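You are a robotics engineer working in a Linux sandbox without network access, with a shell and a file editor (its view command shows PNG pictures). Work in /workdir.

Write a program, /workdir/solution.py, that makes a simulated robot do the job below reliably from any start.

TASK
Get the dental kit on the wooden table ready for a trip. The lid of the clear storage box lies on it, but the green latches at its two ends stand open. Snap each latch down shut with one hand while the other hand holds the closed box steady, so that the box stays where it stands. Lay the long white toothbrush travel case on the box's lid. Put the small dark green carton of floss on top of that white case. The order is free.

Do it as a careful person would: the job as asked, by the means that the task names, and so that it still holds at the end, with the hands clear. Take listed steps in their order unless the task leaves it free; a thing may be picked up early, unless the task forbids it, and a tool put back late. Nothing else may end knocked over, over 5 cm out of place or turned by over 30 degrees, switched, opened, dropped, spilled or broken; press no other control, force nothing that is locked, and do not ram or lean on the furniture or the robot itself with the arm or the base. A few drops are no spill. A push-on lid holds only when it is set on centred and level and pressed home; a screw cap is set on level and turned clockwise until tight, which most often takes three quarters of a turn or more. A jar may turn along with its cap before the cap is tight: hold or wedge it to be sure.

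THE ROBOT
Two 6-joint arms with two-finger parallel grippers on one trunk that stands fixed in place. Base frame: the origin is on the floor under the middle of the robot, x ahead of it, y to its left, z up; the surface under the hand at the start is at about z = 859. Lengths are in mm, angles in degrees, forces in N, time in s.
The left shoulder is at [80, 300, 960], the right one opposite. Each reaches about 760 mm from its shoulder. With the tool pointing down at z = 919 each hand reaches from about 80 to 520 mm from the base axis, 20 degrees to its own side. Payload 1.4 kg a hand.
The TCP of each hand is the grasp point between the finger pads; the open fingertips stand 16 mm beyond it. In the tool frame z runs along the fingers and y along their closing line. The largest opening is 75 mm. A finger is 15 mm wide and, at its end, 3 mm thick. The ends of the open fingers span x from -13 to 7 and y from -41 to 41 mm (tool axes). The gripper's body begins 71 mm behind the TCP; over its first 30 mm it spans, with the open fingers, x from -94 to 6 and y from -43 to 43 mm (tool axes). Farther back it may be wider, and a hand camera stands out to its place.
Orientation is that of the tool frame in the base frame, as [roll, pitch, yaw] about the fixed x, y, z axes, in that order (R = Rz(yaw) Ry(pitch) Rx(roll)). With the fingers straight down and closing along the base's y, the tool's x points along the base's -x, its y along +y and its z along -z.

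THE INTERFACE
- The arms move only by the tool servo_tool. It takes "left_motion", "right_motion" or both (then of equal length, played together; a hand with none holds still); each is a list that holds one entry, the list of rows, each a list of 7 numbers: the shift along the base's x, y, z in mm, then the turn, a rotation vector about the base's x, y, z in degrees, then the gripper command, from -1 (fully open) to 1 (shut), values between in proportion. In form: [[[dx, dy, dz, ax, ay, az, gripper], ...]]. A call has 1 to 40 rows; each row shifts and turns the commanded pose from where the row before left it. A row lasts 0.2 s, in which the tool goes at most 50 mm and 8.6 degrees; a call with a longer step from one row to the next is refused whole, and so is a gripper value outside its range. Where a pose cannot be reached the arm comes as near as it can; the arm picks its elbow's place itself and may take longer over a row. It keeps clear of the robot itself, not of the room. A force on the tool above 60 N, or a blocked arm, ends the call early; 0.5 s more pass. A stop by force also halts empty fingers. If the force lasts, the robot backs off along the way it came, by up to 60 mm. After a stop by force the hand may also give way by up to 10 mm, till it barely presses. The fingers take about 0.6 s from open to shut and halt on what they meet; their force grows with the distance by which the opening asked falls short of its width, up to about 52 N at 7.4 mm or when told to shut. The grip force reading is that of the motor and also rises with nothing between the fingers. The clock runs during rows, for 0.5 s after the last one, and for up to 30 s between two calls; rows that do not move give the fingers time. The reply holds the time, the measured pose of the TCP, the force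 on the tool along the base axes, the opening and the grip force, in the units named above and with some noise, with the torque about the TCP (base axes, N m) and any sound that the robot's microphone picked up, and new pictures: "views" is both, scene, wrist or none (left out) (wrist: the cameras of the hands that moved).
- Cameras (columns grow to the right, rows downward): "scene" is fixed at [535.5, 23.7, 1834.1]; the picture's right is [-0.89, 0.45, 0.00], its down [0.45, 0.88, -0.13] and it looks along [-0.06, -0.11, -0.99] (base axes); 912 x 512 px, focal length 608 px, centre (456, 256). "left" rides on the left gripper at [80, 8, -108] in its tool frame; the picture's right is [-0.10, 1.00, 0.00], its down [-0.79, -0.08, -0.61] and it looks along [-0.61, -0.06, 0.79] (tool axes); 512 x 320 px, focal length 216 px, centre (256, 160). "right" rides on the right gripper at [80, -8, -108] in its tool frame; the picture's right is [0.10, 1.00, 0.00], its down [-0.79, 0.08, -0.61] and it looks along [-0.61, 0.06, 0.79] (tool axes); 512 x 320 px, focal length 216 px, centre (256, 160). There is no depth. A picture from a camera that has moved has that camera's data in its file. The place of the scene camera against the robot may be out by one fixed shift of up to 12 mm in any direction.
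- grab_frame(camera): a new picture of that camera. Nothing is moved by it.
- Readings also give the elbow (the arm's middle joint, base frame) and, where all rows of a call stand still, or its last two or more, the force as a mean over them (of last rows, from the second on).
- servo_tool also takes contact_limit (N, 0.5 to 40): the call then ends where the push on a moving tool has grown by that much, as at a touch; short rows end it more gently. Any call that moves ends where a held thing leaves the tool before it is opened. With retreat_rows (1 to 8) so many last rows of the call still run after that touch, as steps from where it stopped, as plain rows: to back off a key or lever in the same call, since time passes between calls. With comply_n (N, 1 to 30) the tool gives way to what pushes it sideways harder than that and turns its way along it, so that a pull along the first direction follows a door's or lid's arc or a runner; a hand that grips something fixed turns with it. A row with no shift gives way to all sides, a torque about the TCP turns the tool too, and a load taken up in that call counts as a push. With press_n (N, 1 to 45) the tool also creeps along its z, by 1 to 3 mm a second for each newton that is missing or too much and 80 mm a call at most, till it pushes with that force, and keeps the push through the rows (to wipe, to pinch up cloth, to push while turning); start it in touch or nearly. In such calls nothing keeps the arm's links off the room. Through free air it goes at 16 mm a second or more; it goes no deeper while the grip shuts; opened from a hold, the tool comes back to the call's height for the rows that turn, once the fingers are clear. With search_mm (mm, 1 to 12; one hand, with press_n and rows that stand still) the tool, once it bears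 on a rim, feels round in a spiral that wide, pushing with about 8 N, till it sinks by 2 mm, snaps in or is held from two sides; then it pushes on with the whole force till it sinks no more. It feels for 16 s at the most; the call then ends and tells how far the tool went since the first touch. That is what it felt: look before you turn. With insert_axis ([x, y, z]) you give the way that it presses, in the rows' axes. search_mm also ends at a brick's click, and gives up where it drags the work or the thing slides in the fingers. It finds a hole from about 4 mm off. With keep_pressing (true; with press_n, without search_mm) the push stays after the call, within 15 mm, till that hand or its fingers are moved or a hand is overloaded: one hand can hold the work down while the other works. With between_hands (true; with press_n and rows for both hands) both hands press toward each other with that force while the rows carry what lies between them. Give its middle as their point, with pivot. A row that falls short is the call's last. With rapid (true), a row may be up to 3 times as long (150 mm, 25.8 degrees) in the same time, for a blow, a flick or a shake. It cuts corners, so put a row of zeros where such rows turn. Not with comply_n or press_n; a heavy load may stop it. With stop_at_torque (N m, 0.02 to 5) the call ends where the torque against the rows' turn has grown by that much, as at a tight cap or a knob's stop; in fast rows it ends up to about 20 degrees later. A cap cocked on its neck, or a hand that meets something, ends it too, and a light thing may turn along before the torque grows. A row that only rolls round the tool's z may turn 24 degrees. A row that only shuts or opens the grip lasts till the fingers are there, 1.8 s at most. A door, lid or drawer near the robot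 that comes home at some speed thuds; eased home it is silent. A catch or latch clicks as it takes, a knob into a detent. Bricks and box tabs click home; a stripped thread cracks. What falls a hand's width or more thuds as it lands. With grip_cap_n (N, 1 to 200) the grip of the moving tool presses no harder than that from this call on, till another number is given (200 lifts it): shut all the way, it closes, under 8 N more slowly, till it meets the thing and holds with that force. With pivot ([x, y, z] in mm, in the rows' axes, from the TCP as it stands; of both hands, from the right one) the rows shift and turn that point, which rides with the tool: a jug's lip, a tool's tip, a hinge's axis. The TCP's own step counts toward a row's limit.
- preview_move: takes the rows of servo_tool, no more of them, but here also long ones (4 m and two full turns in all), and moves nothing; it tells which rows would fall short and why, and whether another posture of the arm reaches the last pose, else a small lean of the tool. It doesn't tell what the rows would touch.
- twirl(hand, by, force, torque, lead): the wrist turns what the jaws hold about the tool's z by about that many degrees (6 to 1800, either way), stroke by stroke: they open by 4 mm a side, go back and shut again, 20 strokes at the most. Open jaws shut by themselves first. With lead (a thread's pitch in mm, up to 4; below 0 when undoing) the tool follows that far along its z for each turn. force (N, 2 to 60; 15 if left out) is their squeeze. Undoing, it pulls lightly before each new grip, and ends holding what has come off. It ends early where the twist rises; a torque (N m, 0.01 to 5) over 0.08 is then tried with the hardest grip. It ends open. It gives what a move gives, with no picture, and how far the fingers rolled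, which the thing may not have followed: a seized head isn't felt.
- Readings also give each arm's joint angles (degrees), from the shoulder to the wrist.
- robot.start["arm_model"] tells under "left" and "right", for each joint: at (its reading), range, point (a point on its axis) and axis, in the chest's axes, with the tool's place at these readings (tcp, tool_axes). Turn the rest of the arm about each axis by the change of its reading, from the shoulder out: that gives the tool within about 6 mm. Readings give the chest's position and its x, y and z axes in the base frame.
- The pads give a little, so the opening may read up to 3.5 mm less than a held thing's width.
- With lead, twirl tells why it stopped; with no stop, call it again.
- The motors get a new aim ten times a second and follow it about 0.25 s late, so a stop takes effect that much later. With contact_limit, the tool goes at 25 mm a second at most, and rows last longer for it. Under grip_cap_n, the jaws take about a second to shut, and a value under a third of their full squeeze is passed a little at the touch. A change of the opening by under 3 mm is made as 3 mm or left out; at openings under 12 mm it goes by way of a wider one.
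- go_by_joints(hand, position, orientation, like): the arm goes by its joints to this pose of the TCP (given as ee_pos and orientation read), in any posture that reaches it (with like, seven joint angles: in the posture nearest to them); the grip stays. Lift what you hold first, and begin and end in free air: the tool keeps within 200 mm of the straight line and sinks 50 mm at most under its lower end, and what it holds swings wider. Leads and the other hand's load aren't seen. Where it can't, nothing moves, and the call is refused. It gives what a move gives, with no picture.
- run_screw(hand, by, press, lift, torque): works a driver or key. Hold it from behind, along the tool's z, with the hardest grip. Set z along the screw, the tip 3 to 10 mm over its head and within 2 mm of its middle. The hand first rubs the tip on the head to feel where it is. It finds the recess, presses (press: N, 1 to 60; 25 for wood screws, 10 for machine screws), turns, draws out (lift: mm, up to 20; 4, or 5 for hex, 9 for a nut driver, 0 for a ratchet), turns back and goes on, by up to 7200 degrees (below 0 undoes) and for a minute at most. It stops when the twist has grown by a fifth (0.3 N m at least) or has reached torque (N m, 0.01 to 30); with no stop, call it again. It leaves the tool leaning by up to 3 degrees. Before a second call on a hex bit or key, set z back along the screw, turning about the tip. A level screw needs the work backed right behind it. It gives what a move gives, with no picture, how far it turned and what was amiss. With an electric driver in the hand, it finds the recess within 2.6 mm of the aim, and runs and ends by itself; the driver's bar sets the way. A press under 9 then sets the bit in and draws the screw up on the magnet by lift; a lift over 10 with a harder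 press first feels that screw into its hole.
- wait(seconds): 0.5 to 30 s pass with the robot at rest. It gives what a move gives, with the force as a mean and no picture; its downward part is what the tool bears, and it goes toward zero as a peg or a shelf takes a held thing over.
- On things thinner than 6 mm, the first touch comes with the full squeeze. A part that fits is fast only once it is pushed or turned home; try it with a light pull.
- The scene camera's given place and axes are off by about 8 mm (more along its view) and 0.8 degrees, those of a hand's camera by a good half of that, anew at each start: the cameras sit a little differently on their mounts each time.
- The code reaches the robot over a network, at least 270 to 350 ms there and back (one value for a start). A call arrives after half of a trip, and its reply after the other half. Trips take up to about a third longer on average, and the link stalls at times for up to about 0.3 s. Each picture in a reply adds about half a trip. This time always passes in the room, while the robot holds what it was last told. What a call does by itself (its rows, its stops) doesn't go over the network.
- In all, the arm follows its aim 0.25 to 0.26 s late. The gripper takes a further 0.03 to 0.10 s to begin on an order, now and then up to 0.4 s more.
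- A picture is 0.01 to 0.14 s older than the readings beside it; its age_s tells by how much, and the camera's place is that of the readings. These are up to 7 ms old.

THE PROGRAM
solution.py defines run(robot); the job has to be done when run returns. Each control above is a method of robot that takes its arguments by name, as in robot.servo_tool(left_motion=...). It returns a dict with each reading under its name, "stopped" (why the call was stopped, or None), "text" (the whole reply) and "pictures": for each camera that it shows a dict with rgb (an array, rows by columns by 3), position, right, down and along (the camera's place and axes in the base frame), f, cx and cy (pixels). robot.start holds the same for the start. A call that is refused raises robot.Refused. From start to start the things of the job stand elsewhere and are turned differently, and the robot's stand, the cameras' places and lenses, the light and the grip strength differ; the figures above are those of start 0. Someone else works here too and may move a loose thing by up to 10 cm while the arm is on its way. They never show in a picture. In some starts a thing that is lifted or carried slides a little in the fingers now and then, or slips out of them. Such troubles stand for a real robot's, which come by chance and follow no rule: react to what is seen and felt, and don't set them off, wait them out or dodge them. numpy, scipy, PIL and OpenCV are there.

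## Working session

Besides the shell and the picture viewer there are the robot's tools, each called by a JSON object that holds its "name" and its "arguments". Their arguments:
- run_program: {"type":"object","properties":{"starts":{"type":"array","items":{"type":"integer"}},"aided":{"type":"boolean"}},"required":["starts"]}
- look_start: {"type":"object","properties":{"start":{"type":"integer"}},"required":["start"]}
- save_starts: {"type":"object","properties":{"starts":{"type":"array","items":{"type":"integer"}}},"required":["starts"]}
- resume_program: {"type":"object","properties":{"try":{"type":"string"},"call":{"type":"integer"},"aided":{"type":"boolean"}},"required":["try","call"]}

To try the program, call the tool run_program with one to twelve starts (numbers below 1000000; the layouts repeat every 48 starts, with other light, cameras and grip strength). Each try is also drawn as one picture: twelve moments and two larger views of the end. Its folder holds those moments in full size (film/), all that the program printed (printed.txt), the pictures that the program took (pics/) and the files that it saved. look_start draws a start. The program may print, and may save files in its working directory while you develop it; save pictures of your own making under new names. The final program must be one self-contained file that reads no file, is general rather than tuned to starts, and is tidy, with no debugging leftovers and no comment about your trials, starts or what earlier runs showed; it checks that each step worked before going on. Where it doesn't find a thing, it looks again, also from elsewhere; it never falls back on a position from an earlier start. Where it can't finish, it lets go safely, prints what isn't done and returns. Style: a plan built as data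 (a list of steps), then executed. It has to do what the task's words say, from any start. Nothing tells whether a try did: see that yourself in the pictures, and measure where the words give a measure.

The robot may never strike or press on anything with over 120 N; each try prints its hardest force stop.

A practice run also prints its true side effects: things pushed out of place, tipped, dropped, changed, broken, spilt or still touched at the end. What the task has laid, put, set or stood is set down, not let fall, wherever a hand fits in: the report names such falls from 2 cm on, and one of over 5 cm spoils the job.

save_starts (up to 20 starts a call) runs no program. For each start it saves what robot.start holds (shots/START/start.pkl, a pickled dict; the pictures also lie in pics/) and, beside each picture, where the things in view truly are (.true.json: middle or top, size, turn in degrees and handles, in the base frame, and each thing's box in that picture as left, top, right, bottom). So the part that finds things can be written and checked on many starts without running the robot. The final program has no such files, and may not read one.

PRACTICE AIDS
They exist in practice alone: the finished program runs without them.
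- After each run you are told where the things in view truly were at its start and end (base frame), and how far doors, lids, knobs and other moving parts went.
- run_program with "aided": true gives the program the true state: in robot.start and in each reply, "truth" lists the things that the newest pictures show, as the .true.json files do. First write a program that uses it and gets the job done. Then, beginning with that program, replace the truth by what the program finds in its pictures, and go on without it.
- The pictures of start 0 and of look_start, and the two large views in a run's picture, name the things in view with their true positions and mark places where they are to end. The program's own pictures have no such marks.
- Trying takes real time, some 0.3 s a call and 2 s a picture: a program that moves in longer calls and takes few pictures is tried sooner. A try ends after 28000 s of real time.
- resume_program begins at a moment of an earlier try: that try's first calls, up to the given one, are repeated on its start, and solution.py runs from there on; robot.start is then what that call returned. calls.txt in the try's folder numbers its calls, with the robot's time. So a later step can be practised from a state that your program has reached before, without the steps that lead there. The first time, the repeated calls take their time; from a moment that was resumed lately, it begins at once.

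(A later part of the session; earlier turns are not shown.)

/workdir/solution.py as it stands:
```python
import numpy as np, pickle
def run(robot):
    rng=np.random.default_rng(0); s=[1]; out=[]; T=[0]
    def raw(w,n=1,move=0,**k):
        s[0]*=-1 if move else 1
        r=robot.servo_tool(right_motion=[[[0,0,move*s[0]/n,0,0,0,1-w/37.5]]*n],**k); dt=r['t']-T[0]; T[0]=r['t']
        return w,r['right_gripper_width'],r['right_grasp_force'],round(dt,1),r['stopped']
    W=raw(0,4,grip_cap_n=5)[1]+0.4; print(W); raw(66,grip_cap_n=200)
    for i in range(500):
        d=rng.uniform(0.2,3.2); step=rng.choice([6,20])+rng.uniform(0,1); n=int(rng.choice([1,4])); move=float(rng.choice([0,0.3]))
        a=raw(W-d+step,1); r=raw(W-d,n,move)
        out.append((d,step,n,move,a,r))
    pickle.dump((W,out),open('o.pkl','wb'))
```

```bash
cd /workdir; cat src/b_vision.py
```

```text
# ---------------------------------------------------------------- seeing

OUTLINE_POINTS = 56
WOOD = np.array([0.75, 0.60, 0.38])
# After balancing on the wood: the hue, the departures from it and the saturations at which likeness is 0 and 1.
COLOURS = dict(box=(76, (27, 15), (0.36, 0.58)), floss=(137, (42, 24), (0.28, 0.56)),
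               shaded_floss=(112, (50, 34), (0.15, 0.35)),
               lozenges=(4, (18, 10), (0.58, 0.76)), tester=(44, (15, 7), (0.6, 0.76)))


def sample(image, pixels):
    """The image's values at pixels (..., 2) that lie between the grid's points."""
    flat = pixels.reshape(len(pixels), -1, 2).astype(np.float32)
    values = cv2.remap(image, flat, None, cv2.INTER_LINEAR, borderMode=cv2.BORDER_REPLICATE)
    return values.reshape(pixels.shape[:-1] + image.shape[2:])


def fill_hull(image, pixels, value):
    if len(pixels):
        hull = cv2.convexHull(np.clip(pixels * 8, -8e4, 8e4).astype(np.int32))
        cv2.fillConvexPoly(image, hull, value, shift=3)


def match(evidence, outlines, rim):
    """At each pixel: how well the evidence fills these outlines, laid around it, and ends there."""
    half = np.minimum(abs(np.vstack(outlines)).max(0) + rim + 1, 400).astype(int)
    inside = np.zeros(2 * half[::-1] + 1, np.float32)
    for outline in outlines:
        fill_hull(inside, outline + half, 1)
    around = cv2.dilate(inside, cv2.getStructuringElement(cv2.MORPH_ELLIPSE, (2 * rim + 1,) * 2)) - inside
    kernel = 0.6 * inside / (inside.sum() + 1) - 0.4 * around / (around.sum() + 1)
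    return cv2.filter2D(evidence, -1, kernel, borderType=cv2.BORDER_CONSTANT)


class Shot:
    """A picture with the readings at its time, and how much each pixel looks like each thing."""

    def __init__(self, camera, picture, joints, openings):
        self.camera, self.joints, self.openings = camera, joints, openings
        self.origin = np.array(picture["position"])
        self.axes = Rotation.from_matrix(np.c_[picture["right"], picture["down"], picture["along"]]).as_matrix()
        self.focal, self.middle = picture["f"], np.array([picture["cx"], picture["cy"]]) - 0.5
        rgb = cv2.GaussianBlur(np.asarray(picture["rgb"], np.float32) / 255, (0, 0), 0.6)
        hue, saturation, value = cv2.split(cv2.cvtColor(rgb, cv2.COLOR_RGB2HSV))
        wood = rgb[(abs(hue - 39) < 17) & (abs(saturation - 0.55) < 0.2) & (value > 0.3)]
        if len(wood) > 2000:
            rgb *= WOOD / np.median(wood[wood[:, 0] >= np.median(wood[:, 0])], 0)
        hue, saturation, value = cv2.split(cv2.cvtColor(rgb, cv2.COLOR_RGB2HSV))
        self.tones = np.sqrt(rgb)
        self.likeness = {}
        for name, (middle, departures, saturations) in COLOURS.items():
            like = (ramp(abs((hue - middle + 180) % 360 - 180), *departures) * ramp(saturation, *saturations)
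                    * ramp(value, 0.04, 0.1))
            self.likeness[name] = cv2.morphologyEx(like, cv2.MORPH_CLOSE, np.ones((5, 5)))
        shaded = 0.42 * self.likeness.pop("shaded_floss") * ramp(value, 0.58, 0.45)
        self.likeness["floss"] = np.maximum(self.likeness["floss"], shaded)
        self.likeness["case"] = ramp(saturation, 0.42, 0.25) * ramp(value, 0.25, 0.42)
        if camera == "scene":
            self.likeness["case"] *= 0.5 + 0.5 * ramp(value, 0.62, 0.8)
        self.likeness["fingers"] = ramp(value, 0.42, 0.24)


@dataclass
class Thing:
    support: str = "table"      # the table, another thing or a hand
    attitude: np.ndarray = field(default_factory=lambda: np.eye(3))


@dataclass
class Fit:
    share: float                # of the visible outline that lies on edges in the picture
    weakest: float              # the same of the whole outline, for the part that has least of it
    cover: float                # how much of the thing's colour there is inside it
    surprise: float             # squared standard deviations from what was believed
    mean: np.ndarray
    covariance: np.ndarray

    def good(self, share=0.58):
        return bool(self.share > share and self.cover > 0.22 and self.surprise < 30)

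    def merit(self):
        return self.share - 0.01 * self.surprise


class World:
    """What is believed about the things, the cameras and the joints. Methods that take a state
    work on stacks of states as well."""

    def __init__(self, arms, shots):
        self.arms, self.things, self.mounts = arms, {}, {}
        sizes = dict(table=1, scene=8, **{name: 1 for name in LATCH_END}, **{name: 9 for name in SIZES})
        for hand in HANDS:
            sizes.update({hand: 8, hand + " joints": 6, hand + " slack": 6})
        sizes["shade"] = 1
        ends = np.cumsum(list(sizes.values()))
        self.at = {name: np.arange(end - size, end) for (name, size), end in zip(sizes.items(), ends)}
        self.mean, self.covariance = np.zeros(ends[-1]), np.zeros((ends[-1], ends[-1]))
        self.assume(self.at["table"], TABLE_HEIGHT, 8)
        # A camera's errors: shift, turn, focal length, and the pixels by which outlines swell.
        self.assume(self.at["scene"], 0, [10, 10, 12, 0.7, 0.7, 0.7, 0.005, 0.4])
        for name, size in SIZES.items():
            self.assume(self.at[name][6:], size, np.array(size) * (0.01 if name == "box" else 0.025))
        for name in LATCH_END:
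            self.assume(self.at[name], 90, 3)
        for hand, arm in arms.items():
            shot = shots[hand]
            q = shot.joints[hand]
            tcp, axes = arm.pose(q)
            self.mounts[hand] = (shot.origin - tcp) @ axes, axes.T @ shot.axes
            self.assume(self.at[hand], 0, [3.5, 3.5, 3.5, 0.5, 0.5, 0.5, 0.008, 0.4])
            # The joints are off by degrees, yet together they move the tool by millimetres only.
            lever = (arm.pose(q + np.eye(6))[0] - tcp) / 9
            block = np.ix_(*[self.at[hand + " joints"]] * 2)
            self.covariance[block] = np.linalg.inv(np.diag(np.array([1, 2.5, 3, 3.5, 2, 2]) ** -2) + lever @ lever.T)

    def assume(self, index, mean, deviation):
        """Start some entries of the state afresh."""
        self.mean[index] = mean
        self.covariance[index] = self.covariance[:, index] = 0
        self.covariance[index, index] = np.square(deviation)

    def get(self, name, state=None):
        return (self.mean if state is None else state)[..., self.at[name]]

    def joint_error(self, hand, state=None):
        return self.get(hand + " joints", state) + self.get(hand + " slack", state)

    def top(self, name, state=None):
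        if name == "table":
            return self.get(name, state)[..., 0]
        values = self.get(name, state)
        return self.top(self.things[name].support, state) + values[..., 2] + values[..., 8]

    def block(self, name, state=None, joints=None):
        """Middle of the foot, axes and size of a thing; of a held one in the tool frame, unless joints are given."""
        thing, values = self.things[name], self.get(name, state)
        origin, axes = values[..., :3], spin(values[..., 3:6]) @ thing.attitude
        if thing.support not in HANDS:
            origin = origin + self.top(thing.support, state)[..., None] * Z
        elif joints:
            tcp, tool = self.tool(thing.support, joints, state)
            origin, axes = tcp + apply(tool, origin), tool @ axes
        return origin, axes, values[..., 6:]

    def tool(self, hand, joints, state=None):
        return self.arms[hand].pose(joints[hand] + self.joint_error(hand, state))

    def hinge(self, latch, state=None):
        """A latch's hinge: its middle, and axes with x along it, y away from the box and z up."""
        origin, axes, size = self.block("box", state)
        axes = axes * [LATCH_END[latch], LATCH_END[latch], 1]
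        return origin + apply(axes, size * [0, 0.5, 1] - [0, *HINGE_INSET]), axes

    def plate(self, latch, angle):
        """The block of a latch that stands open by this angle."""
        (origin, axes), (low, high) = self.hinge(latch), np.array(LATCH_PLATE)
        axes = axes @ rot(X, angle - 90)
        return origin + axes @ [0, (low[1] + high[1]) / 2, low[2]], axes, high - low

    def obstacles(self, but=()):
        """Blocks around all that lies about, by name."""
        blocks = {name: self.block(name) for name, thing in self.things.items() if thing.support not in HANDS}
        if "box" in blocks:
            blocks.update({latch: self.plate(latch, self.get(latch)[0]) for latch in LATCH_END})
        return {name: block for name, block in blocks.items() if name not in but}

    def beneath(self, name, places):
        """What a thing would lie on at each of these places."""
        supports = np.full(places.shape[:-1], "table")
        for below in takewhile(name.__ne__, ("box", "case")):
            if below in self.obstacles():
                origin, axes, size = self.block(below)
                supports[(abs((places - origin)[..., :2] @ axes[:2, :2]) < size[:2] / 2).all(-1)] = below
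        return supports

    def lay(self, name, support, place, yaw, doubt):
        """Believe that a thing lies on a support, at about this place and turn."""
        self.things[name] = Thing(support, rot(Z, yaw))
        self.assume(self.at[name][:6], [*place[:2], 0, 0, 0, 0], [doubt, doubt, 0.5, 0.3, 0.3, min(doubt, 10)])

    def hold(self, name, hand, joints):
        """Believe that a thing has been taken between the fingers."""
        (origin, axes, size), (tcp, tool) = self.block(name), self.tool(hand, joints)
        foot = (origin - tcp) @ tool
        foot[1] = -axes[:, 2] @ tool[:, 1] * size[2] / 2
        self.things[name] = Thing(hand, tool.T @ axes)
        self.assume(self.at[name][:6], [*foot, 0, 0, 0], [2, 1, 2, 3, 3, 3])

    def doubt(self, name, deviation):
        """Allow for a thing having shifted and turned by about this much."""
        index = self.at[name][:6]
        self.covariance[index, index] += np.square(deviation)

    def points(self, part, shot, state=None):
        """The corners of a part; of a finger, the line that the hand's camera sees as its outline."""
        if part in LATCH_END:
            origin, axes = self.hinge(part, state)
            return placed(corners(*LATCH_PLATE), origin, axes @ rot(X, self.get(part, state)[..., 0] - 90))
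        if part in SIZES:
            origin, axes, size = self.block(part, state, shot.joints)
            return placed((BAR if part == "case" else BRICK) * size[..., None, :], origin, axes)
        z, back, front, thick = FINGER.T
        line = np.vstack([np.c_[front, thick, z][-2::-1], np.c_[back, 0 * z, z][:-3]])
        line = (line + Y * shot.openings[shot.camera] / 2) * [1, 1 if part == "finger A" else -1, 1]
        return placed(line, *self.tool(shot.camera, shot.joints, state))

    def camera(self, shot, state=None):
        error = self.get(shot.camera, state)
        origin, axes = self.mounts.get(shot.camera, (shot.origin, shot.axes))
        origin, axes = origin + error[..., :3], spin(error[..., 3:6]) @ axes
        if shot.camera in HANDS:
            tcp, tool = self.tool(shot.camera, shot.joints, state)
            origin, axes = tcp + apply(tool, origin), tool @ axes
        return origin, axes, shot.focal * (1 + error[..., 6])

    def project(self, points, shot, state=None):
        """Pixels and depths of points."""
        origin, axes, focal = self.camera(shot, state)
        local = (points - origin[..., None, :]) @ axes
        return local[..., :2] / np.maximum(local[..., 2:], 5) * focal[..., None, None] + shot.middle, local[..., 2]

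    def clear_of_robot(self, shot):
        """1 where no part of the robot may be in the picture, else 0."""
        clear = np.zeros(shot.tones.shape[:2], np.float32)
        clear[3:-3, 3:-3] = 1
        rays = unit(np.vstack([corners((-1, -1, -1), (1, 1, 1)), np.eye(3), -np.eye(3)]))
        for hand, arm in self.arms.items():
            groups = hand_balls(shot.openings[hand])
            centres, radii = arm.balls(shot.joints[hand] + self.joint_error(hand), np.vstack(groups))
            shells = centres[:, None] + rays * (1.1 * radii + (1.5 if hand == shot.camera else 10))[:, None, None]
            *pieces, links = np.split(shells, np.cumsum([len(group) for group in groups]))
            pieces = pieces[:3] if hand == shot.camera else pieces + [links[k:k + 2] for k in range(len(links) - 1)]
            for piece in pieces:
                pixels, depth = self.project(piece.reshape(-1, 3), shot)
                fill_hull(clear, pixels[depth > 10], 0)
        return clear

    def clear_view(self, part, shot):
        """1 where nothing may stand before the part in the picture, else 0."""
        if part.startswith("finger"):
            return np.ones(shot.tones.shape[:2], np.float32)
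        clear, eye = self.clear_of_robot(shot), self.camera(shot)[0]
        middle = self.points(part, shot).mean(0)
        for other in [*self.things, *(LATCH_END if "box" in self.things else ())]:
            points = self.points(other, shot)
            if other == "box" and part in LATCH_END:
                points = points - 12 * Z
            origin, axes, size = self.obstacles()[other] if other in LATCH_END else self.block(other, None, shot.joints)
            local = (points - origin) @ axes
            nearest = origin + axes @ np.clip((middle - origin) @ axes, local.min(0), local.max(0))
            if other != part and (eye - nearest) @ (nearest - middle) > 0:
                pixels, depth = self.project(points, shot)
                fill_hull(clear, pixels if depth.max() > 10 else [], 0)
        return clear

    def outline(self, part, shot, state):
        """Evenly spread places on a part's outline: their weights on its points, pixels and outward normals."""
        pixels, depth = self.project(self.points(part, shot, state), shot, state)
        if part.startswith("finger"):
            first, second = np.arange(len(pixels) - 1), np.arange(1, len(pixels))
        else:
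            first = cv2.convexHull(pixels.astype(np.float32), returnPoints=False).ravel()
            second = np.roll(first, -1)
        sides = pixels[second] - pixels[first]
        run = np.r_[0, np.cumsum(norm(sides))]
        way = (np.arange(OUTLINE_POINTS) + 0.5) / OUTLINE_POINTS * run[-1]
        k = np.searchsorted(run, way) - 1
        share = ((way - run[k]) / norm(sides)[k])[:, None]
        weights = np.eye(len(pixels))[first[k]] * (1 - share) + np.eye(len(pixels))[second[k]] * share
        places, normals = weights @ pixels, unit(sides[k])[:, ::-1] * [1, -1]
        normals *= np.sign(((places - pixels.mean(0)) * normals).sum())
        weights = weights / np.maximum(depth, 5)
        return weights / weights.sum(1, keepdims=True), places, normals

    def likely_shift(self, part, colour, shot, clear, states):
        """The shift in the picture that lays the part on its colour, within what the belief allows."""
        pixels = self.project(self.points(part, shot, states), shot, states)[0]
        middle = np.clip(pixels[0].mean(0), 0, np.array(clear.shape[::-1]) - 1).round()
        moves = (pixels[1:] - pixels[0]).mean(1) / 1e-3
        precision = np.linalg.inv(moves.T @ moves + 2 * np.eye(2))
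        score = match((2 * shot.likeness[colour] - 1) * clear, [pixels[0] - middle], 5)
        shifts = np.dstack(np.meshgrid(*map(np.arange, clear.shape[::-1]))) - middle
        far = ((shifts @ precision) * shifts).sum(-1)
        return shifts.reshape(-1, 2)[np.argmax(score - 0.012 * far - (far > 25))]

    @staticmethod
    def edges(places, normals, reach, colour, shot, clear):
        """Along each normal the best edge that has the colour inside: its pixel, whether one was found,
        and whether the place is in view."""
        steps = np.arange(-reach - 3, reach + 3.1, 0.5)
        lines = places[:, None] + steps[:, None] * normals[:, None]
        strip = lines[:, :, None] + (normals[:, ::-1] * [1, -1])[:, None, None] * np.array([[-1], [0], [1]])
        tones, likeness = sample(shot.tones, strip).mean(2), sample(shot.likeness[colour], strip).mean(2)
        k = np.arange(6, len(steps) - 6)
        inside, outside = (np.mean([likeness[:, k + side * d] for d in (3, 4, 5, 6)], 0) for side in (-1, 1))
        slope = norm(tones[:, k + 2] - tones[:, k - 2])
        score = slope * (0.2 + 0.2 * ramp(inside, 0.1, 0.5) + 0.6 * ramp(inside - outside, 0.05, 0.5))
        score *= ramp(inside - outside, -0.3, -0.05)
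        best = (score * (1 - 0.4 * (steps[k] / reach) ** 2)).argmax(1)
        near = abs(np.arange(len(k)) - best[:, None]) <= 3
        peak = np.take_along_axis(score, best[:, None], 1)
        weights = over(score - 0.6 * peak) * near + 1e-9
        found = places + normals * (weights @ steps[k] / weights.sum(1))[:, None]
        in_view = sample(clear, np.stack([places - 2 * normals, places + 2 * normals], 1)).min(1) > 0.9
        return found, in_view & (peak[:, 0] > 0.03) & (sample(clear, found[:, None])[:, 0] > 0.9), in_view

    def fit(self, name, shot, offset=0):
        """The belief as it would be with this thing's outline in this picture; None if that is out of view.
        The search for the outline starts offset pixels beside its likeliest place."""
        parts = dict(box=list(LATCH_END), fingers=["finger A", "finger B"]).get(name, [name])
        self.assume(self.at["shade"], 0, 1.2 * (name == "case"))    # which takes a rim off a round thing's outline
        values, vectors = np.linalg.eigh(self.covariance)
        root = (vectors * np.sqrt(over(values))).T
        nudges = np.vstack([np.zeros(len(root)), 1e-3 * root])
        views = {}
        for part in parts:
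            if self.project(self.points(part, shot), shot)[1].min() > 15:
                clear = self.clear_view(part, shot)
                if sample(clear, self.outline(part, shot, self.mean)[1][:, None]).mean() > 0.3:
                    views[part] = clear, self.likely_shift(part, name, shot, clear, self.mean + nudges) + offset
        if not views:
            return None
        change = np.zeros(len(root))
        for turn, (reach, tolerance) in enumerate(((7, 4), (6, 2.5), (4, 1.5), (3, 1))):
            targets = []
            for part, (clear, shift) in views.items():
                weights, places, normals = self.outline(part, shot, self.mean + change @ root)
                found, valid, in_view = self.edges(places + shift * (turn == 0), normals, reach, name, shot, clear)
                targets.append((part, weights[in_view], normals[in_view], found[in_view], valid[in_view]))
            valid = np.concatenate([target[-1] for target in targets])
            if len(valid) < 12:
                return None
            for _ in range(3):
                states, misses, noise = self.mean + change @ root + nudges, [], []
                for part, weights, normals, found, _ in targets:
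                    pixels, depth = self.project(weights @ self.points(part, shot, states), shot, states)
                    scale = shot.focal / np.maximum(depth[0], 15)
                    swell = self.get(shot.camera, states)[:, 7:] - self.get("shade", states) * scale
                    misses.append(((pixels - found) * normals).sum(-1) + swell)
                    noise.append(np.hypot(1.0, 0.6 * scale))
                misses = np.hstack(misses) / np.concatenate(noise)
                slopes = (misses[1:] - misses[0]) / 1e-3
                trust = 0.4 * valid / (1 + (misses[0] / tolerance) ** 2) ** 2
                information = (slopes * trust) @ slopes.T + np.eye(len(root))
                change -= np.linalg.solve(information, slopes @ (trust * misses[0]) + change)
        mean, colours = self.mean + change @ root, [0]
        for part, (clear, _) in views.items():
            inside = np.zeros_like(clear)
            fill_hull(inside, self.outline(part, shot, mean)[1], 1)
            colours.extend(shot.likeness[name][inside * clear > 0])
        hits = valid & (abs(misses[0]) < 1.3)
        owners = np.repeat(list(views), [len(target[-1]) for target in targets])
        return Fit(hits.mean(), min(hits[owners == part].sum() for part in parts) / OUTLINE_POINTS, np.mean(colours),
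                   change @ change, mean, root.T @ np.linalg.solve(information, root))

    def loose_fits(self, name, shot):
        """Good fits, each after its merit, for a thing that has shifted a little or, seen from near, lies on another face."""
        before, held, fits = (self.mean, self.covariance), self.things[name].support in HANDS, []
        shows_face = name != "box" and shot.camera in HANDS and not held
        for handicap, assumed in self.variants(name)[:None if shows_face else 1]:
            self.mean, self.covariance = before[0].copy(), before[1].copy()
            self.assume(*assumed)
            self.doubt(name, (7, 0, 6, 3, 12, 3) if held else (20, 20, 0, 0, 0, 10))
            fit = self.fit(name, shot)
            if fit and (fit.good(0.85) if handicap > 0 else fit.good()):
                fits.append((fit.merit() - handicap, fit))
        self.mean, self.covariance = before
        return fits

    def confirm(self, name, shot, may_have_moved=False):
        """Take in a thing's outline. True if it is about where believed, False if not, None if the view is too poor."""
        fit = self.fit(name, shot)
        if fit and fit.share < 0.72 and shot.camera in HANDS:
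            others = (self.fit(name, shot, offset) for offset in ((5, 0), (-5, 0), (0, 5), (0, -5)))
            fit = next((other for other in others if other and other.good() and other.share > 0.78), fit)
        if fit and may_have_moved:
            fit = max([(fit.merit() + 0.06, fit), *self.loose_fits(name, shot)], key=lambda entry: entry[0])[1]
        if not (fit and fit.good()):
            return False if fit and not fit.good(0.4) else None
        if name in self.obstacles() and self.things[name].support != self.beneath(name, self.get(name, fit.mean)[:3]):
            return False
        self.mean, self.covariance = fit.mean, fit.covariance
        return True

    def observe(self, shot, loose=()):
        """Take in a picture, last of all the things that may have moved; tells of each what confirm tells."""
        if shot.camera in HANDS:
            self.assume(self.at[shot.camera + " slack"], 0, [0.25, 0.25, 0.3, 0.4, 0.4, 0.4])
            if shot.openings[shot.camera] > 70:
                self.confirm("fingers", shot)
        names = sorted(self.things, key=lambda name: (name in loose and name != "box", list(SIZES).index(name)))
        return {name: self.confirm(name, shot, name in loose) for name in names}

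    def candidates(self, name, support, shot, yaws):
        """The likeliest places and turns of a thing on a support, from the picture seen as if from above."""
        cell = 3
        self.lay(name, support, (0, 0), 0, 0)
        shapes = [self.points(part, shot) for part in (LATCH_END if name == "box" else [name])]
        grid = np.dstack(np.broadcast_arrays(*np.meshgrid(np.arange(200, 950, cell), np.arange(-600, 600, cell)),
                                             np.mean(shapes, (0, 1))[2]))
        pixels, depth = self.project(grid, shot)
        evidence = sample((2 * shot.likeness[name] - 1) * self.clear_of_robot(shot), pixels) * (depth > 20)
        scores = np.array([match(evidence, [(shape @ rot(Z, yaw).T)[:, :2] / cell for shape in shapes], 4)
                           for yaw in yaws])
        score, found = scores.max(0), []
        grazing = unit(self.camera(shot)[0] - grid)[..., 2] < 0.45
        score[grazing | (self.beneath(name, grid) != support)] = 0
        for _ in range(3):
            index = np.unravel_index(score.argmax(), score.shape)
            if score[index] > (0.45 if shot.camera in HANDS else 0.3):
                found.append((score[index], grid[index], yaws[scores[(slice(None), *index)].argmax()]))
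            score[norm(grid - grid[index]) < 40] = 0
        return found

    def variants(self, name):
        """Ways in which a thing may be now, the believed one first: a handicap, and what to assume."""
        variants = [(0, ([], 0, 0))]
        if name == "box":
            index = np.concatenate([self.at[latch] for latch in LATCH_END])
            variants += [(0.1, (index, angles, 20)) for angles in product((10, 80), repeat=2)]
        if name in CARRIED:
            small, middle, long = np.sort(self.get(name)[6:])
            faces = [(middle, long, small), (small, long, middle), (small, middle, long)][:3 if long < 70 else 2]
            variants += [(0.15 if size[2] > small else -0.1, (self.at[name][6:], size, 0.7))
                         for size in faces if size[2] != self.get(name)[8]]
        return variants

    def find(self, name, shot):
        """Search a picture for a thing, wherever and however it lay before."""
        before = best = self.mean.copy(), self.covariance.copy(), dict(self.things)
        last_yaw = heading(self.block(name)[1][:, 0]) if name in self.things else 0
        variants, turns, best_score = self.variants(name), [0], 0
        if shot.camera in HANDS:
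            turns = range(0, 180, 30) if max(SIZES[name]) < 70 else (0, -10, 10)
        for support in ["table"] + [below for below in RAISED.get(name, ()) if below in self.obstacles()]:
            self.mean, self.covariance = before[0].copy(), before[1].copy()
            candidates = self.candidates(name, support, shot, last_yaw + np.arange(-90, 90, 6))
            for (score, place, yaw), (handicap, assumed), turn in product(candidates, variants, turns):
                self.mean, self.covariance = before[0].copy(), before[1].copy()
                self.assume(*assumed)
                self.lay(name, support, place, yaw + turn, 60)
                fit = self.fit(name, shot)
                if fit and fit.good() and fit.share > 0.68 and fit.weakest > 0.27 and fit.cover > 0.46:
                    score += fit.merit() + 0.5 * fit.cover - handicap
                    if score > best_score:
                        best_score, best = score, (fit.mean, fit.covariance, dict(self.things))
        self.mean, self.covariance, self.things = best
        return best_score > 0
```

```bash
cd /workdir; cat src/c_motion.py; cat dev/mk.sh; cat dev/ed.py
```

```text
# ---------------------------------------------------------------- choosing poses

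ROUGH_HAND = np.array([(0, 0, 4, 14), (-12, 0, -22, 28), (-22, 0, -66, 40), (-68, 36, -66, 34), (-68, -36, -66, 34),
                       (-44, 0, -122, 38), (40, 0, -122, 20), (88, 0, -119, 28)], float)
ELBOW_ROOM = np.r_[np.zeros(len(ROUGH_HAND) + 4), 10, 20, 30, 30, 20]   # which the robot keeps free of the other arm
TRUNK = np.array([20.0, 0, 700]), np.eye(3), np.array([240.0, 900, 220])
FIRM_PUSH = 32                         # the push on a latch that poses are chosen for
TIP_HALF = np.array([5.3, 1.5, 2])     # half the size of a fingertip
PICK_BACKOFF = (90, 35, 0)      # along the fingers: the far look, the near look, the grasp


def leaning(rows):
    """Tool axes from rows of (lean about x, lean about y, roll)."""
    return spin(rows[..., :3] * [1, 1, 0]) @ rot(Z, rows[..., 2]) @ DOWN


def latch_forces(outward, push, slant=0):
    """The pushing and the holding hand's forces. The holder bears down hard, so that neither its own tip
    nor the box slides, and shares the push with the table."""
    hold, against = min(20 + 1.4 * push, 48), np.interp(push, (7, 30, 50), (0, 18, 27))
    return -push * (outward + 0.2 * Z), against * outward + np.sqrt(hold ** 2 - against ** 2) * (slant - Z)


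@dataclass
class Latching:
    """How the hands share the work on a latch."""
    latch: str
    pusher: str
    holder: str
    finger: int                 # 0 for both together, 1 or -1 for one of the open ones
    push: np.ndarray            # the pusher's leaning and its shift along the hinge
    hold: np.ndarray            # the holder's leaning and its place from the hinge


class Planner:
    """Chooses true joint angles that reach a goal with room to spare."""

    def __init__(self, world):
        self.world, self.arms = world, world.arms
        self.wariness = 0       # further room between the arms

    def strain(self, hand, q, margin=8):
        """Cost of coming near the joints' limits."""
        arm, reading = self.arms[hand], q - self.world.joint_error(hand)
        left = np.minimum(reading - arm.low, arm.high - reading)
        return (0.1 * over(margin - left) ** 2 + 20 * over(-left)).sum(-1)

    def gaps(self, hand, q, balls, but=()):
        """The arm's distance from the table, from the robot's trunk and from each thing."""
        centres, radii = self.arms[hand].balls(q, balls)
        distances = [centres[..., 2] - self.world.top("table")]
        distances += [block_distance(centres, block) for block in (TRUNK, *self.world.obstacles(but).values())]
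        return np.stack([(distance - radii).min(-1) for distance in distances], -1)

    def arm_gap(self, hand, q, other_q):
        own, own_radii = self.arms[hand].balls(q, ROUGH_HAND)
        other, radii = self.arms[OTHER[hand]].balls(other_q, ROUGH_HAND)
        between = cdist(own.reshape(-1, 3), other.reshape(-1, 3)) - np.resize(radii + ELBOW_ROOM, other.size // 3)
        return (between.min(-1).reshape(own.shape[:-1]) - own_radii - ELBOW_ROOM).min(-1) - self.wariness

    def crowding(self, hand, q, balls, but=()):
        """Cost of a working pose near the table or near things; the fingertips may go nearer than the rest."""
        tips = balls[:, 2] > -20
        near, rest = self.gaps(hand, q, balls[tips], but), self.gaps(hand, q, balls[~tips], but)
        return (over(9 - near[..., 1:]) ** 2).sum(-1) + 0.5 * (over(12 - rest) ** 2).sum(-1)

    def load(self, hand, opening):
        """The balls of a hand together with points over what it holds."""
        balls = hand_balls(opening)
        for name, thing in self.world.things.items():
            if thing.support == hand:
                origin, axes, size = self.world.block(name)
                points = np.vstack([BRICK * size * [1, share, 1] for share in (0.15, 0.45, 0.75, 1)])
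                balls.append(np.c_[placed(points, origin, axes), np.zeros(len(points))])
        return np.vstack(balls)

    def route(self, hand, start, goal, opening, other_q):
        """A smooth path of joint angles that keeps away from the things and from the other arm."""
        arm, balls = self.arms[hand], self.load(hand, opening)
        way, error = np.linspace(0, 1, 15)[:, None], self.world.joint_error(hand)
        line = start + (arm.within_reach(goal - error) + error - start) * way ** 2 * (3 - 2 * way)

        def paths(rows):
            return line + 3 * way * (1 - way) * ((1 - way) * rows[..., None, :6] + way * rows[..., None, 6:])

        def gaps(q):
            return np.concatenate([self.gaps(hand, q, balls), self.arm_gap(hand, q, other_q)[..., None]], -1)

        def cost(rows):
            q = paths(rows)
            length = norm(np.diff(arm.pose(q)[0], axis=-2)) + 2 * norm(np.diff(q, axis=-2))
            return (over(wanted - gaps(q)) ** 2).sum((-1, -2)) + self.strain(hand, q).sum(-1) + 0.5 * length.sum(-1)

        free, tcp = gaps(line), arm.pose(line)[0]
        wanted = np.minimum(32, np.minimum(*(free[k] + 0.35 * norm(tcp - tcp[k])[:, None] for k in (0, -1))))
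        if (free > wanted - 3).all():
            return line
        path = paths(minimise(cost, np.zeros(12), np.tile([25, 35, 35, 35, 25, 25], 2), 240, 10)[0])
        if (gaps(path) < np.minimum(free[[0, -1]].min(0), 5) - 4).any():
            raise Trouble(f"no free way for the {hand} hand")
        return path

    def getting_clear(self, hand, start, opening, room):
        """A short path that takes a hand, and what it holds, so far from the table and from all things."""
        arm, balls, way = self.arms[hand], self.load(hand, opening), np.linspace(0.25, 1, 4)[:, None]
        tcp, axes = arm.pose(start)
        wanted = room - over(room - self.gaps(hand, start, balls)) * (1 - way)

        def cost(ends):
            there, turned = arm.pose(ends)
            gaps = self.gaps(hand, start + (ends - start)[:, None] * way, balls)
            return ((over(wanted - gaps) ** 2).sum((1, 2)) + (norm((there - tcp) * [2, 2, 1]) / 6) ** 2
                    + 3000 * ((turned - axes) ** 2).sum((1, 2)) + 10 * self.strain(hand, ends))

        return start + (minimise(cost, start, np.full(6, 18), 800, 12)[0] - start) * way

    def view(self, hand, points, other_q, distance, seen_from=()):
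        """A pose from which the hand's camera has these points in view, away from earlier viewpoints."""
        arm, (mount, mount_axes) = self.arms[hand], self.world.mounts[hand]

        def cost(q):
            tcp, axes = arm.pose(q)
            eye = tcp + axes @ mount
            local = (points - eye[:, None]) @ axes @ mount_axes
            across, down = np.degrees([abs(np.arctan2(local[..., 0], local[..., 2])),
                                       np.arctan2(local[..., 1], local[..., 2])])
            hidden = over(across, 42) + over(abs(down), 30) + over(np.minimum(down + 9, 34 - across + 0.4 * down))
            sight = eye - points.mean(0)
            return ((hidden ** 2).mean(-1) + ((norm(sight) - distance) / 20) ** 2 + 40 * (1 - unit(sight)[:, 2])
                    + sum(over(160 - norm(eye - earlier)) ** 2 / 300 for earlier in seen_from) + self.strain(hand, q, 12)
                    + (over(65 - self.gaps(hand, q, self.load(hand, 75))) ** 2).sum(-1)
                    + over(60 - self.arm_gap(hand, q, other_q)) ** 2 + 15 * (1 + axes[:, 2, 2]) + (q[:, 5] / 50) ** 2)

        return minimise(cost, [20, 15, 85, 30, 90, 0], [45, 50, 55, 52, 45, 100])[0]

    def latch_stroke(self, hand, latch, finger, rows, depth=20, overshoot=0):
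        """Joint angles that take a fingertip from above an open latch round with it till it is down.
        rows: leaning and shift along the hinge."""
        origin, axes = self.world.hinge(latch)
        tool = leaning(rows)[..., None, :, :]
        way = np.array([(0, 16, 30), (0, 16, 30), (0, 17, 10), (0, 16.5, -6), (0, 14, 3 - depth),
                        (0, LATCH_PLATE[1][2] - overshoot, -depth)])
        tips = origin + (way + rows[..., None, 3:] * X) @ axes.T
        tips[..., :1, :] += 22 * (Z - tool[..., 2])
        corner = fingertip(finger) - TIP_HALF * np.tanh(4 * axes[:, 1] @ tool)
        return self.arms[hand].solve(tips - apply(tool, corner), tool)

    def lid_touch(self, hand, latch, rows):
        """Joint angles that bring the shut fingertips down on the lid; rows: leaning and place from the hinge."""
        origin, axes = self.world.hinge(latch)
        tool = leaning(rows)[..., None, :, :]
        tips = origin + rows[..., None, 3:] @ axes.T[:2] + np.outer(np.array([40, 18, 0]) + HINGE_INSET[1] + 3, Z)
        return self.arms[hand].solve(tips - tool @ fingertip(0), tool)

    def touch_cost(self, hand, latch, finger, q, force):
        """Cost of strokes q that end with a fingertip, and nothing else, pushing on the box."""
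        arm, balls, tip = self.arms[hand], np.vstack(hand_balls(75 * abs(finger))), fingertip(finger)
        tcp, tool = arm.pose(q[:, -1])
        centres = placed(balls[:, :3], tcp, tool)
        origin, axes, size = self.world.block("box")
        tub, lid = (origin, axes, size - 10 * Y), (origin + (size[2] - 11) * Z, axes, np.r_[size[:2] + [10, 0], 11])
        from_box = np.minimum(block_distance(centres, tub), block_distance(centres, lid)) - balls[:, 3]
        from_latch = block_distance(centres, self.world.plate(latch, 0)) - balls[:, 3]
        higher = centres[..., 2] - (tcp + tool @ tip)[:, 2:]
        too_near = np.maximum(np.minimum(0.12 * norm(balls[:, :3] - tip) - 1, 10) - from_box,
                              np.minimum(0.2 * higher - 0.5, 10) - from_latch)
        return (self.strain(hand, q).max(-1) + 0.2 * self.strain(hand, arm.pushing(q[:, -1], tip, force), 3)
                + 100 * over(arm.wind_up(q[:, -1], tip, force), 0.7) ** 2
                + 3 * over(too_near).max(-1) ** 2 + 15 * (1 + tool[:, 2, 2])
                + self.crowding(hand, q[:, -1], balls, ("box", latch)))

    def latch_push(self, hand, latch, finger, other_q):
        """The best way for this finger to push a latch, leaving room for the other arm: cost and row."""
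        force = latch_forces(self.world.hinge(latch)[1][:, 1], FIRM_PUSH)[0]

        def cost(rows):
            q = self.latch_stroke(hand, latch, finger, rows)
            return (self.touch_cost(hand, latch, finger, q, force) + (rows[:, 3] / 12) ** 2 + 5 * abs(finger)
                    + 0.15 * over(50 - self.arm_gap(hand, q[:, ::5], other_q)).max(-1))

        return minimise(cost, np.zeros(4), [85, 85, 180, 24], 3000, 10)[::-1]

    def box_hold(self, hand, latch, line, other_q, other_aim):
        """The best way to hold the box against a push at this place along the hinge: cost and row.
        The other arm goes through other_q and is commanded as far as other_aim."""
        force = latch_forces(self.world.hinge(latch)[1][:, 1], FIRM_PUSH)[1]

        def cost(rows):
            q = self.lid_touch(hand, latch, rows)
            aim, up = self.arms[hand].pushing(q[:, -1], fingertip(0), force), leaning(rows)[:, 2]
            return (self.touch_cost(hand, latch, 0, q, force) + 0.02 * over(20 - self.arm_gap(hand, aim, other_aim)) ** 2
                    + 0.3 * over(30 - self.arm_gap(hand, q[:, ::2], other_q)).max(-1) ** 2
                    + 1000 * (over(abs(up[:, 1]), 0.4) ** 2 + over(-up[:, 0], 0.1) ** 2)    # both pads' ends are to bear
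                    + ((rows[:, 3] - line) / 12) ** 2 + ((rows[:, 4] + 165) / 30) ** 2)

        return minimise(cost, [0, 0, 0, 0, -155], [65, 65, 180, 50, 65], 3000)[::-1]

    def latching(self, latch):
        """The best way to share a latch between the hands."""
        force, ways = latch_forces(self.world.hinge(latch)[1][:, 1], FIRM_PUSH)[0], []
        for pusher, holder in OTHER.items():
            unhindered = self.lid_touch(holder, latch, self.box_hold(holder, latch, 0, PARKED, PARKED)[1])[-1]
            (cost, push), finger = min(((self.latch_push(pusher, latch, finger, unhindered), finger)
                                        for finger in (0, 1, -1)), key=lambda way: way[0][0])
            stroke = self.latch_stroke(pusher, latch, finger, push)
            aim = self.arms[pusher].pushing(stroke[-1], fingertip(finger), force)
            hold_cost, hold = self.box_hold(holder, latch, push[3], stroke[[0, 2, -1]], aim)
            ways.append((cost + 0.5 * hold_cost, Latching(latch, pusher, holder, finger, push, hold)))
        return min(ways, key=lambda way: way[0])[1]

    def setting_down(self, hand, target, grip, rows, heights, tilt=0):
        """Joint angles that hold a thing at these heights over a target, its far side tilted up by so much.
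        grip: the thing's foot and axes in the tool frame; rows: (across, along, turn) on the target."""
        origin, axes, size = self.world.block(target)
        tool = rot(Z, heading(axes[:, 0]) + rows[..., 2]) @ np.swapaxes(grip[1], -1, -2)
        tool = rot(unit(np.cross(origin - self.arms[hand].base, Z)), tilt) @ tool
        tcp = origin + rows[..., :2] @ axes.T[:2] + size[2] * Z - apply(tool, grip[0])
        return self.arms[hand].solve(tcp[..., None, :] + np.outer(heights, Z), tool[..., None, :, :])

    def setting_cost(self, hand, name, target, grip, rows, balls):
        q = self.setting_down(hand, target, grip, rows, (30, 0))
        cost = self.strain(hand, q).max(-1) + self.crowding(hand, q[:, 1], balls[balls[:, 2] < -20], (name,))
        askew = abs((rows[:, 2] + 90) % 180 - 90)
        if target != "box":
            return cost + (askew / 25) ** 2 + (rows[:, 1] / 15) ** 2
        origin, axes, _ = self.world.block(target)
        from_other = norm((origin + rows[:, :2] @ axes.T[:2] - self.arms[OTHER[hand]].base)[:, :2])
        return (cost + (askew / 12) ** 2 + (rows[:, 0] / 10) ** 2 + (rows[:, 1] / 10) ** 2
                + (over(from_other, 540) / 20) ** 2)

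    def setting(self, hand, name, target):
        """The best row for setting down what the hand holds."""
        origin, axes, size = self.world.block(name)
        balls = np.vstack(hand_balls(min(abs(axes[1]) @ size + 20, 75)))
        return minimise(lambda rows: self.setting_cost(hand, name, target, (origin, axes), rows, balls),
                        [0, 0, 0], LEEWAY[target], 1000)[0]

    def lowering(self, hand, name, target, row, heights):
        """Joint angles that hold what is in the hand over its target, as level as the arm's reach allows."""
        tilts = np.arange(0, 12, 0.5)
        ways = self.setting_down(hand, target, self.world.block(name), row, heights, tilts)
        return ways[np.argmin(self.strain(hand, ways).max(-1) + tilts ** 2 / 2)]

    def grip(self, name, quarter, rows):
        """A thing's foot and axes in the tool frame, and the opening that goes round it.
        rows: (tilt about the closing line, roll and turn against the thing, shift along the gripped faces)."""
        size = self.world.block(name)[2]
        tool = rot(Z, 90 * quarter + rows[..., 2]) @ rot(X, rows[..., 1]) @ rot(Y, rows[..., 0]) @ DOWN
        opening = min(size[1 - quarter % 2] + SPARE_OPENING[name], 75)
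        height = 4.5 + 5.5 * abs(tool[..., 2, 0]) + over(opening / 2 * abs(tool[..., 2, 1]), 2.5)
        middle = rows[..., 3:4] * rot(Z, 90 * quarter)[:, 0] + size[2] / 2 * Z
        tip = middle + tool[..., 2] * ((height - size[2] / 2) / tool[..., 2, 2])[..., None]
        axes = np.swapaxes(tool, -1, -2)
        return (FINGER[0, 0] * Z - apply(axes, tip), axes), opening

    def taking(self, hand, name, grip):
        """Joint angles that approach a thing and end with it at this place in the tool frame."""
        origin, axes, _ = self.world.block(name)
        tool = (axes @ np.swapaxes(grip[1], -1, -2))[..., None, :, :]
        return self.arms[hand].solve(origin - apply(tool, grip[0][..., None, :] + np.outer(PICK_BACKOFF, Z)), tool)

    def transfer(self, hand, name, target, quarter):
        """The best grasp from one side that also lets the hand set the thing on its target: cost and row."""
        length = self.world.block(name)[2][quarter % 2]

        def cost(rows):
            grip, opening = self.grip(name, quarter, rows)
            balls, q = np.vstack(hand_balls(opening)), self.taking(hand, name, grip)
            return (self.strain(hand, q).max(-1) + self.crowding(hand, q, balls, (name,)).max(-1)
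                    + self.crowding(hand, q[:, 2], balls[balls[:, 2] < -70])
                    + self.setting_cost(hand, name, target, grip, rows[:, 4:], balls)
                    + ((rows[:, :4] / [18, 2, 3, length / 16]) ** 2).sum(-1) + opening / 2.5)

        def best(skew, handicap):
            row, least = minimise(cost, np.zeros(7), [55, skew, skew, 0.3 * length, *LEEWAY[target]], 2400, 10)
            return least + handicap, row

        return min(best(0, 0), best(20, 25), key=lambda way: way[0]) if name in FRAIL else best(20, 0)


# ---------------------------------------------------------------- moving

class Body:
    """Drives the arms by joint angles; keeps the newest readings, and whether the last move made a click."""
    FRICTION = np.array([0.17, 0.73, 0.45, 0.32, 0.3, 0.24])    # degrees by which a moving joint trails

    def __init__(self, robot):
        self.robot, self.clicked = robot, False
        self.arms = {hand: Arm(hand, robot.start) for hand in HANDS}
        shots = self.read(robot.start)
        self.world = World(self.arms, shots)
        for hand in HANDS:
            self.world.observe(shots[hand])
        self.command, self.adrift = dict(self.joints), set()
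        self.aim = dict.fromkeys(HANDS, 75)
        self.lead = {hand: np.zeros(6) for hand in HANDS}

    def read(self, reply):
        self.joints = {hand: np.delete(np.array(reply[hand + "_joint angles"], float), 2) for hand in HANDS}
        self.openings = {hand: reply[hand + "_gripper_width"] for hand in HANDS}
        self.squeezes = {hand: reply[hand + "_grasp_force"] for hand in HANDS}
        self.clicked |= any(line.startswith("heard") and "click" in line for line in reply["text"].splitlines())
        return {camera: Shot(camera, picture, self.joints, self.openings)
                for camera, picture in (reply.get("pictures") or {}).items()}

    def true(self, hand):
        return self.joints[hand] + self.world.joint_error(hand)

    def place(self, hand):
        return self.arms[hand].pose(self.true(hand))[0]

    def holds(self, hand):
        return self.openings[hand] > 8 and self.squeezes[hand] > 1.2

    def anchor(self, hand):
        """Rows are relative, so after a stop the commanded pose has to be made known again."""
        tcp, axes = self.arms[hand].pose(self.command[hand])
        try:
            reply = self.robot.go_by_joints(hand=hand, position=tcp.tolist(), like=np.insert(self.command[hand], 2, 0).tolist(),
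                                            orientation=Rotation.from_matrix(axes).as_euler("xyz", degrees=True).tolist())
        except self.robot.Refused:
            return
        self.read(reply)
        if reply["stopped"]:
            self.command[hand] = self.joints[hand]
        else:
            self.adrift.remove(hand)

    def drive(self, commands, step=30, rest=0, and_back=False, **options):
        """Send the hands through lists of commanded joint angles, by at most step mm a row, and rest for some rows."""
        for hand in sorted(self.adrift):
            self.anchor(hand)
        self.clicked = False
        paths = {hand: np.vstack([self.command[hand], np.clip(path, self.arms[hand].low - [0, 0, 4, 0, 0, 0] + 0.5,
                                                              self.arms[hand].high - 0.5)])
                 for hand, path in commands.items()}

        def rows(hand, q):
            tcp, axes = self.arms[hand].pose(q)
            turns = Rotation.from_matrix(axes[1:] @ np.swapaxes(axes[:-1], 1, 2)).as_rotvec()
            return np.c_[np.diff(tcp, axis=0), np.degrees(turns), np.full(len(turns), 1 - self.aim[hand] / 37.5)]

        def along(path, marks):
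            return np.stack([np.interp(marks, np.arange(len(path)), column) for column in path.T], -1)

        count = len(next(iter(paths.values())))
        marks = np.linspace(0, count - 1, 20 * count - 19)
        fine = np.array([rows(hand, along(path, marks)) for hand, path in paths.items()])
        need = np.maximum(norm(fine[..., :3]) / step, norm(fine[..., 3:6]) / min(7.5, step / 2)).max(0)
        run = np.r_[0, np.cumsum(need + 1e-9)]
        marks = np.interp(np.linspace(0, run[-1], int(run[-1]) + 2), run, marks)
        marks = np.r_[marks, [marks[-1]] * rest, marks[-2::-1] if and_back else []]
        for first in range(0, len(marks) - 1, 40):
            pieces = {hand: along(path, marks[first:first + 41]) for hand, path in paths.items()}
            reply = self.robot.servo_tool(**{hand + "_motion": [rows(hand, q).tolist()] for hand, q in pieces.items()},
                                          **options)
            shots = self.read(reply)
            if reply["stopped"] or "out of reach" in reply["text"]:
                self.command.update({hand: self.joints[hand] for hand in paths})
                self.adrift.update(paths)
                raise Trouble(f"a move ended early ({reply['stopped'] or 'out of reach'})")
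            self.command.update({hand: q[-1] for hand, q in pieces.items()})
        return shots

    def follow(self, hand, path, step=30, within=None):
        """Move through true joint angles, then correct till within so many mm."""
        arm, correction = self.arms[hand], 0
        path = arm.within_reach(np.atleast_2d(path) - self.world.joint_error(hand))
        for _ in range(3):
            commands, last = [], self.joints[hand]
            for q in path:
                moving = abs(q - last) > 0.08
                self.lead[hand] = lead = np.where(moving, np.sign(q - last) * self.FRICTION, self.lead[hand])
                commands += ([] if commands else [last + lead]) + [q + lead + correction]
                last = np.where(moving, q, last)
            self.drive({hand: commands}, step, rest=1)
            if within is None or norm(arm.pose(path[-1])[0] - arm.pose(self.joints[hand])[0]) < within:
                return
            path, correction = path[-1:], correction + 0.5 * (path[-1] - self.joints[hand])

    def pressing(self, hand, finger, force, utmost=0.65):
        """The command under which a fingertip pushes on what it touches, within this share of the widest lead."""
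        arm, q, tip = self.arms[hand], self.joints[hand], fingertip(finger)
        return {hand: [arm.pushing(q, tip, force / max(1, arm.wind_up(q, tip, force) / utmost))]}

    def fingers(self, hand, opening, **options):
        self.aim[hand] = min(opening, 75)
        self.drive({hand: [self.command[hand]]}, rest=3, **options)

    def pinch(self, hand, width):
        """Close the fingers to a little under a frail thing's width, so that they just hold it.
        They are exact only in moves of several whole millimetres."""
        for opening in (width - 1.7, width - 3.5):
            self.fingers(hand, self.openings[hand] - round(self.openings[hand] - opening) + 0.1)
            if self.squeezes[hand] > PINCH_FORCE:
                return
            self.fingers(hand, width + 8)

    def shoot(self, camera):
        hand = camera if camera in HANDS else HANDS[0]
        return self.drive({hand: [self.command[hand]]}, views="wrist" if camera in HANDS else "scene")[camera]
cd /workdir; cat src/[a-d]_*.py > solution.py; [ "$1" = final ] || cat dev/hook.py >> solution.py; python3 -m py_compile solution.py
import glob
def sub(f,*pairs):
    f=glob.glob('/workdir/src/'+f+'_*.py')[0] if len(f)==1 else f; s=open(f).read()
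    for a,b in zip(pairs[::2],pairs[1::2]):
        if isinstance(a,tuple):
            assert s.count(a[0])==1,(f,a,s.count(a[0])); i=s.index(a[0]); j=s.index(a[1],i+1) if a[1] else len(s); s=s[:i]+b+s[j:]
        else:
            assert s.count(a)==1,(f,a,s.count(a)); s=s.replace(a,b)
    open(f,'w').write(s)
```

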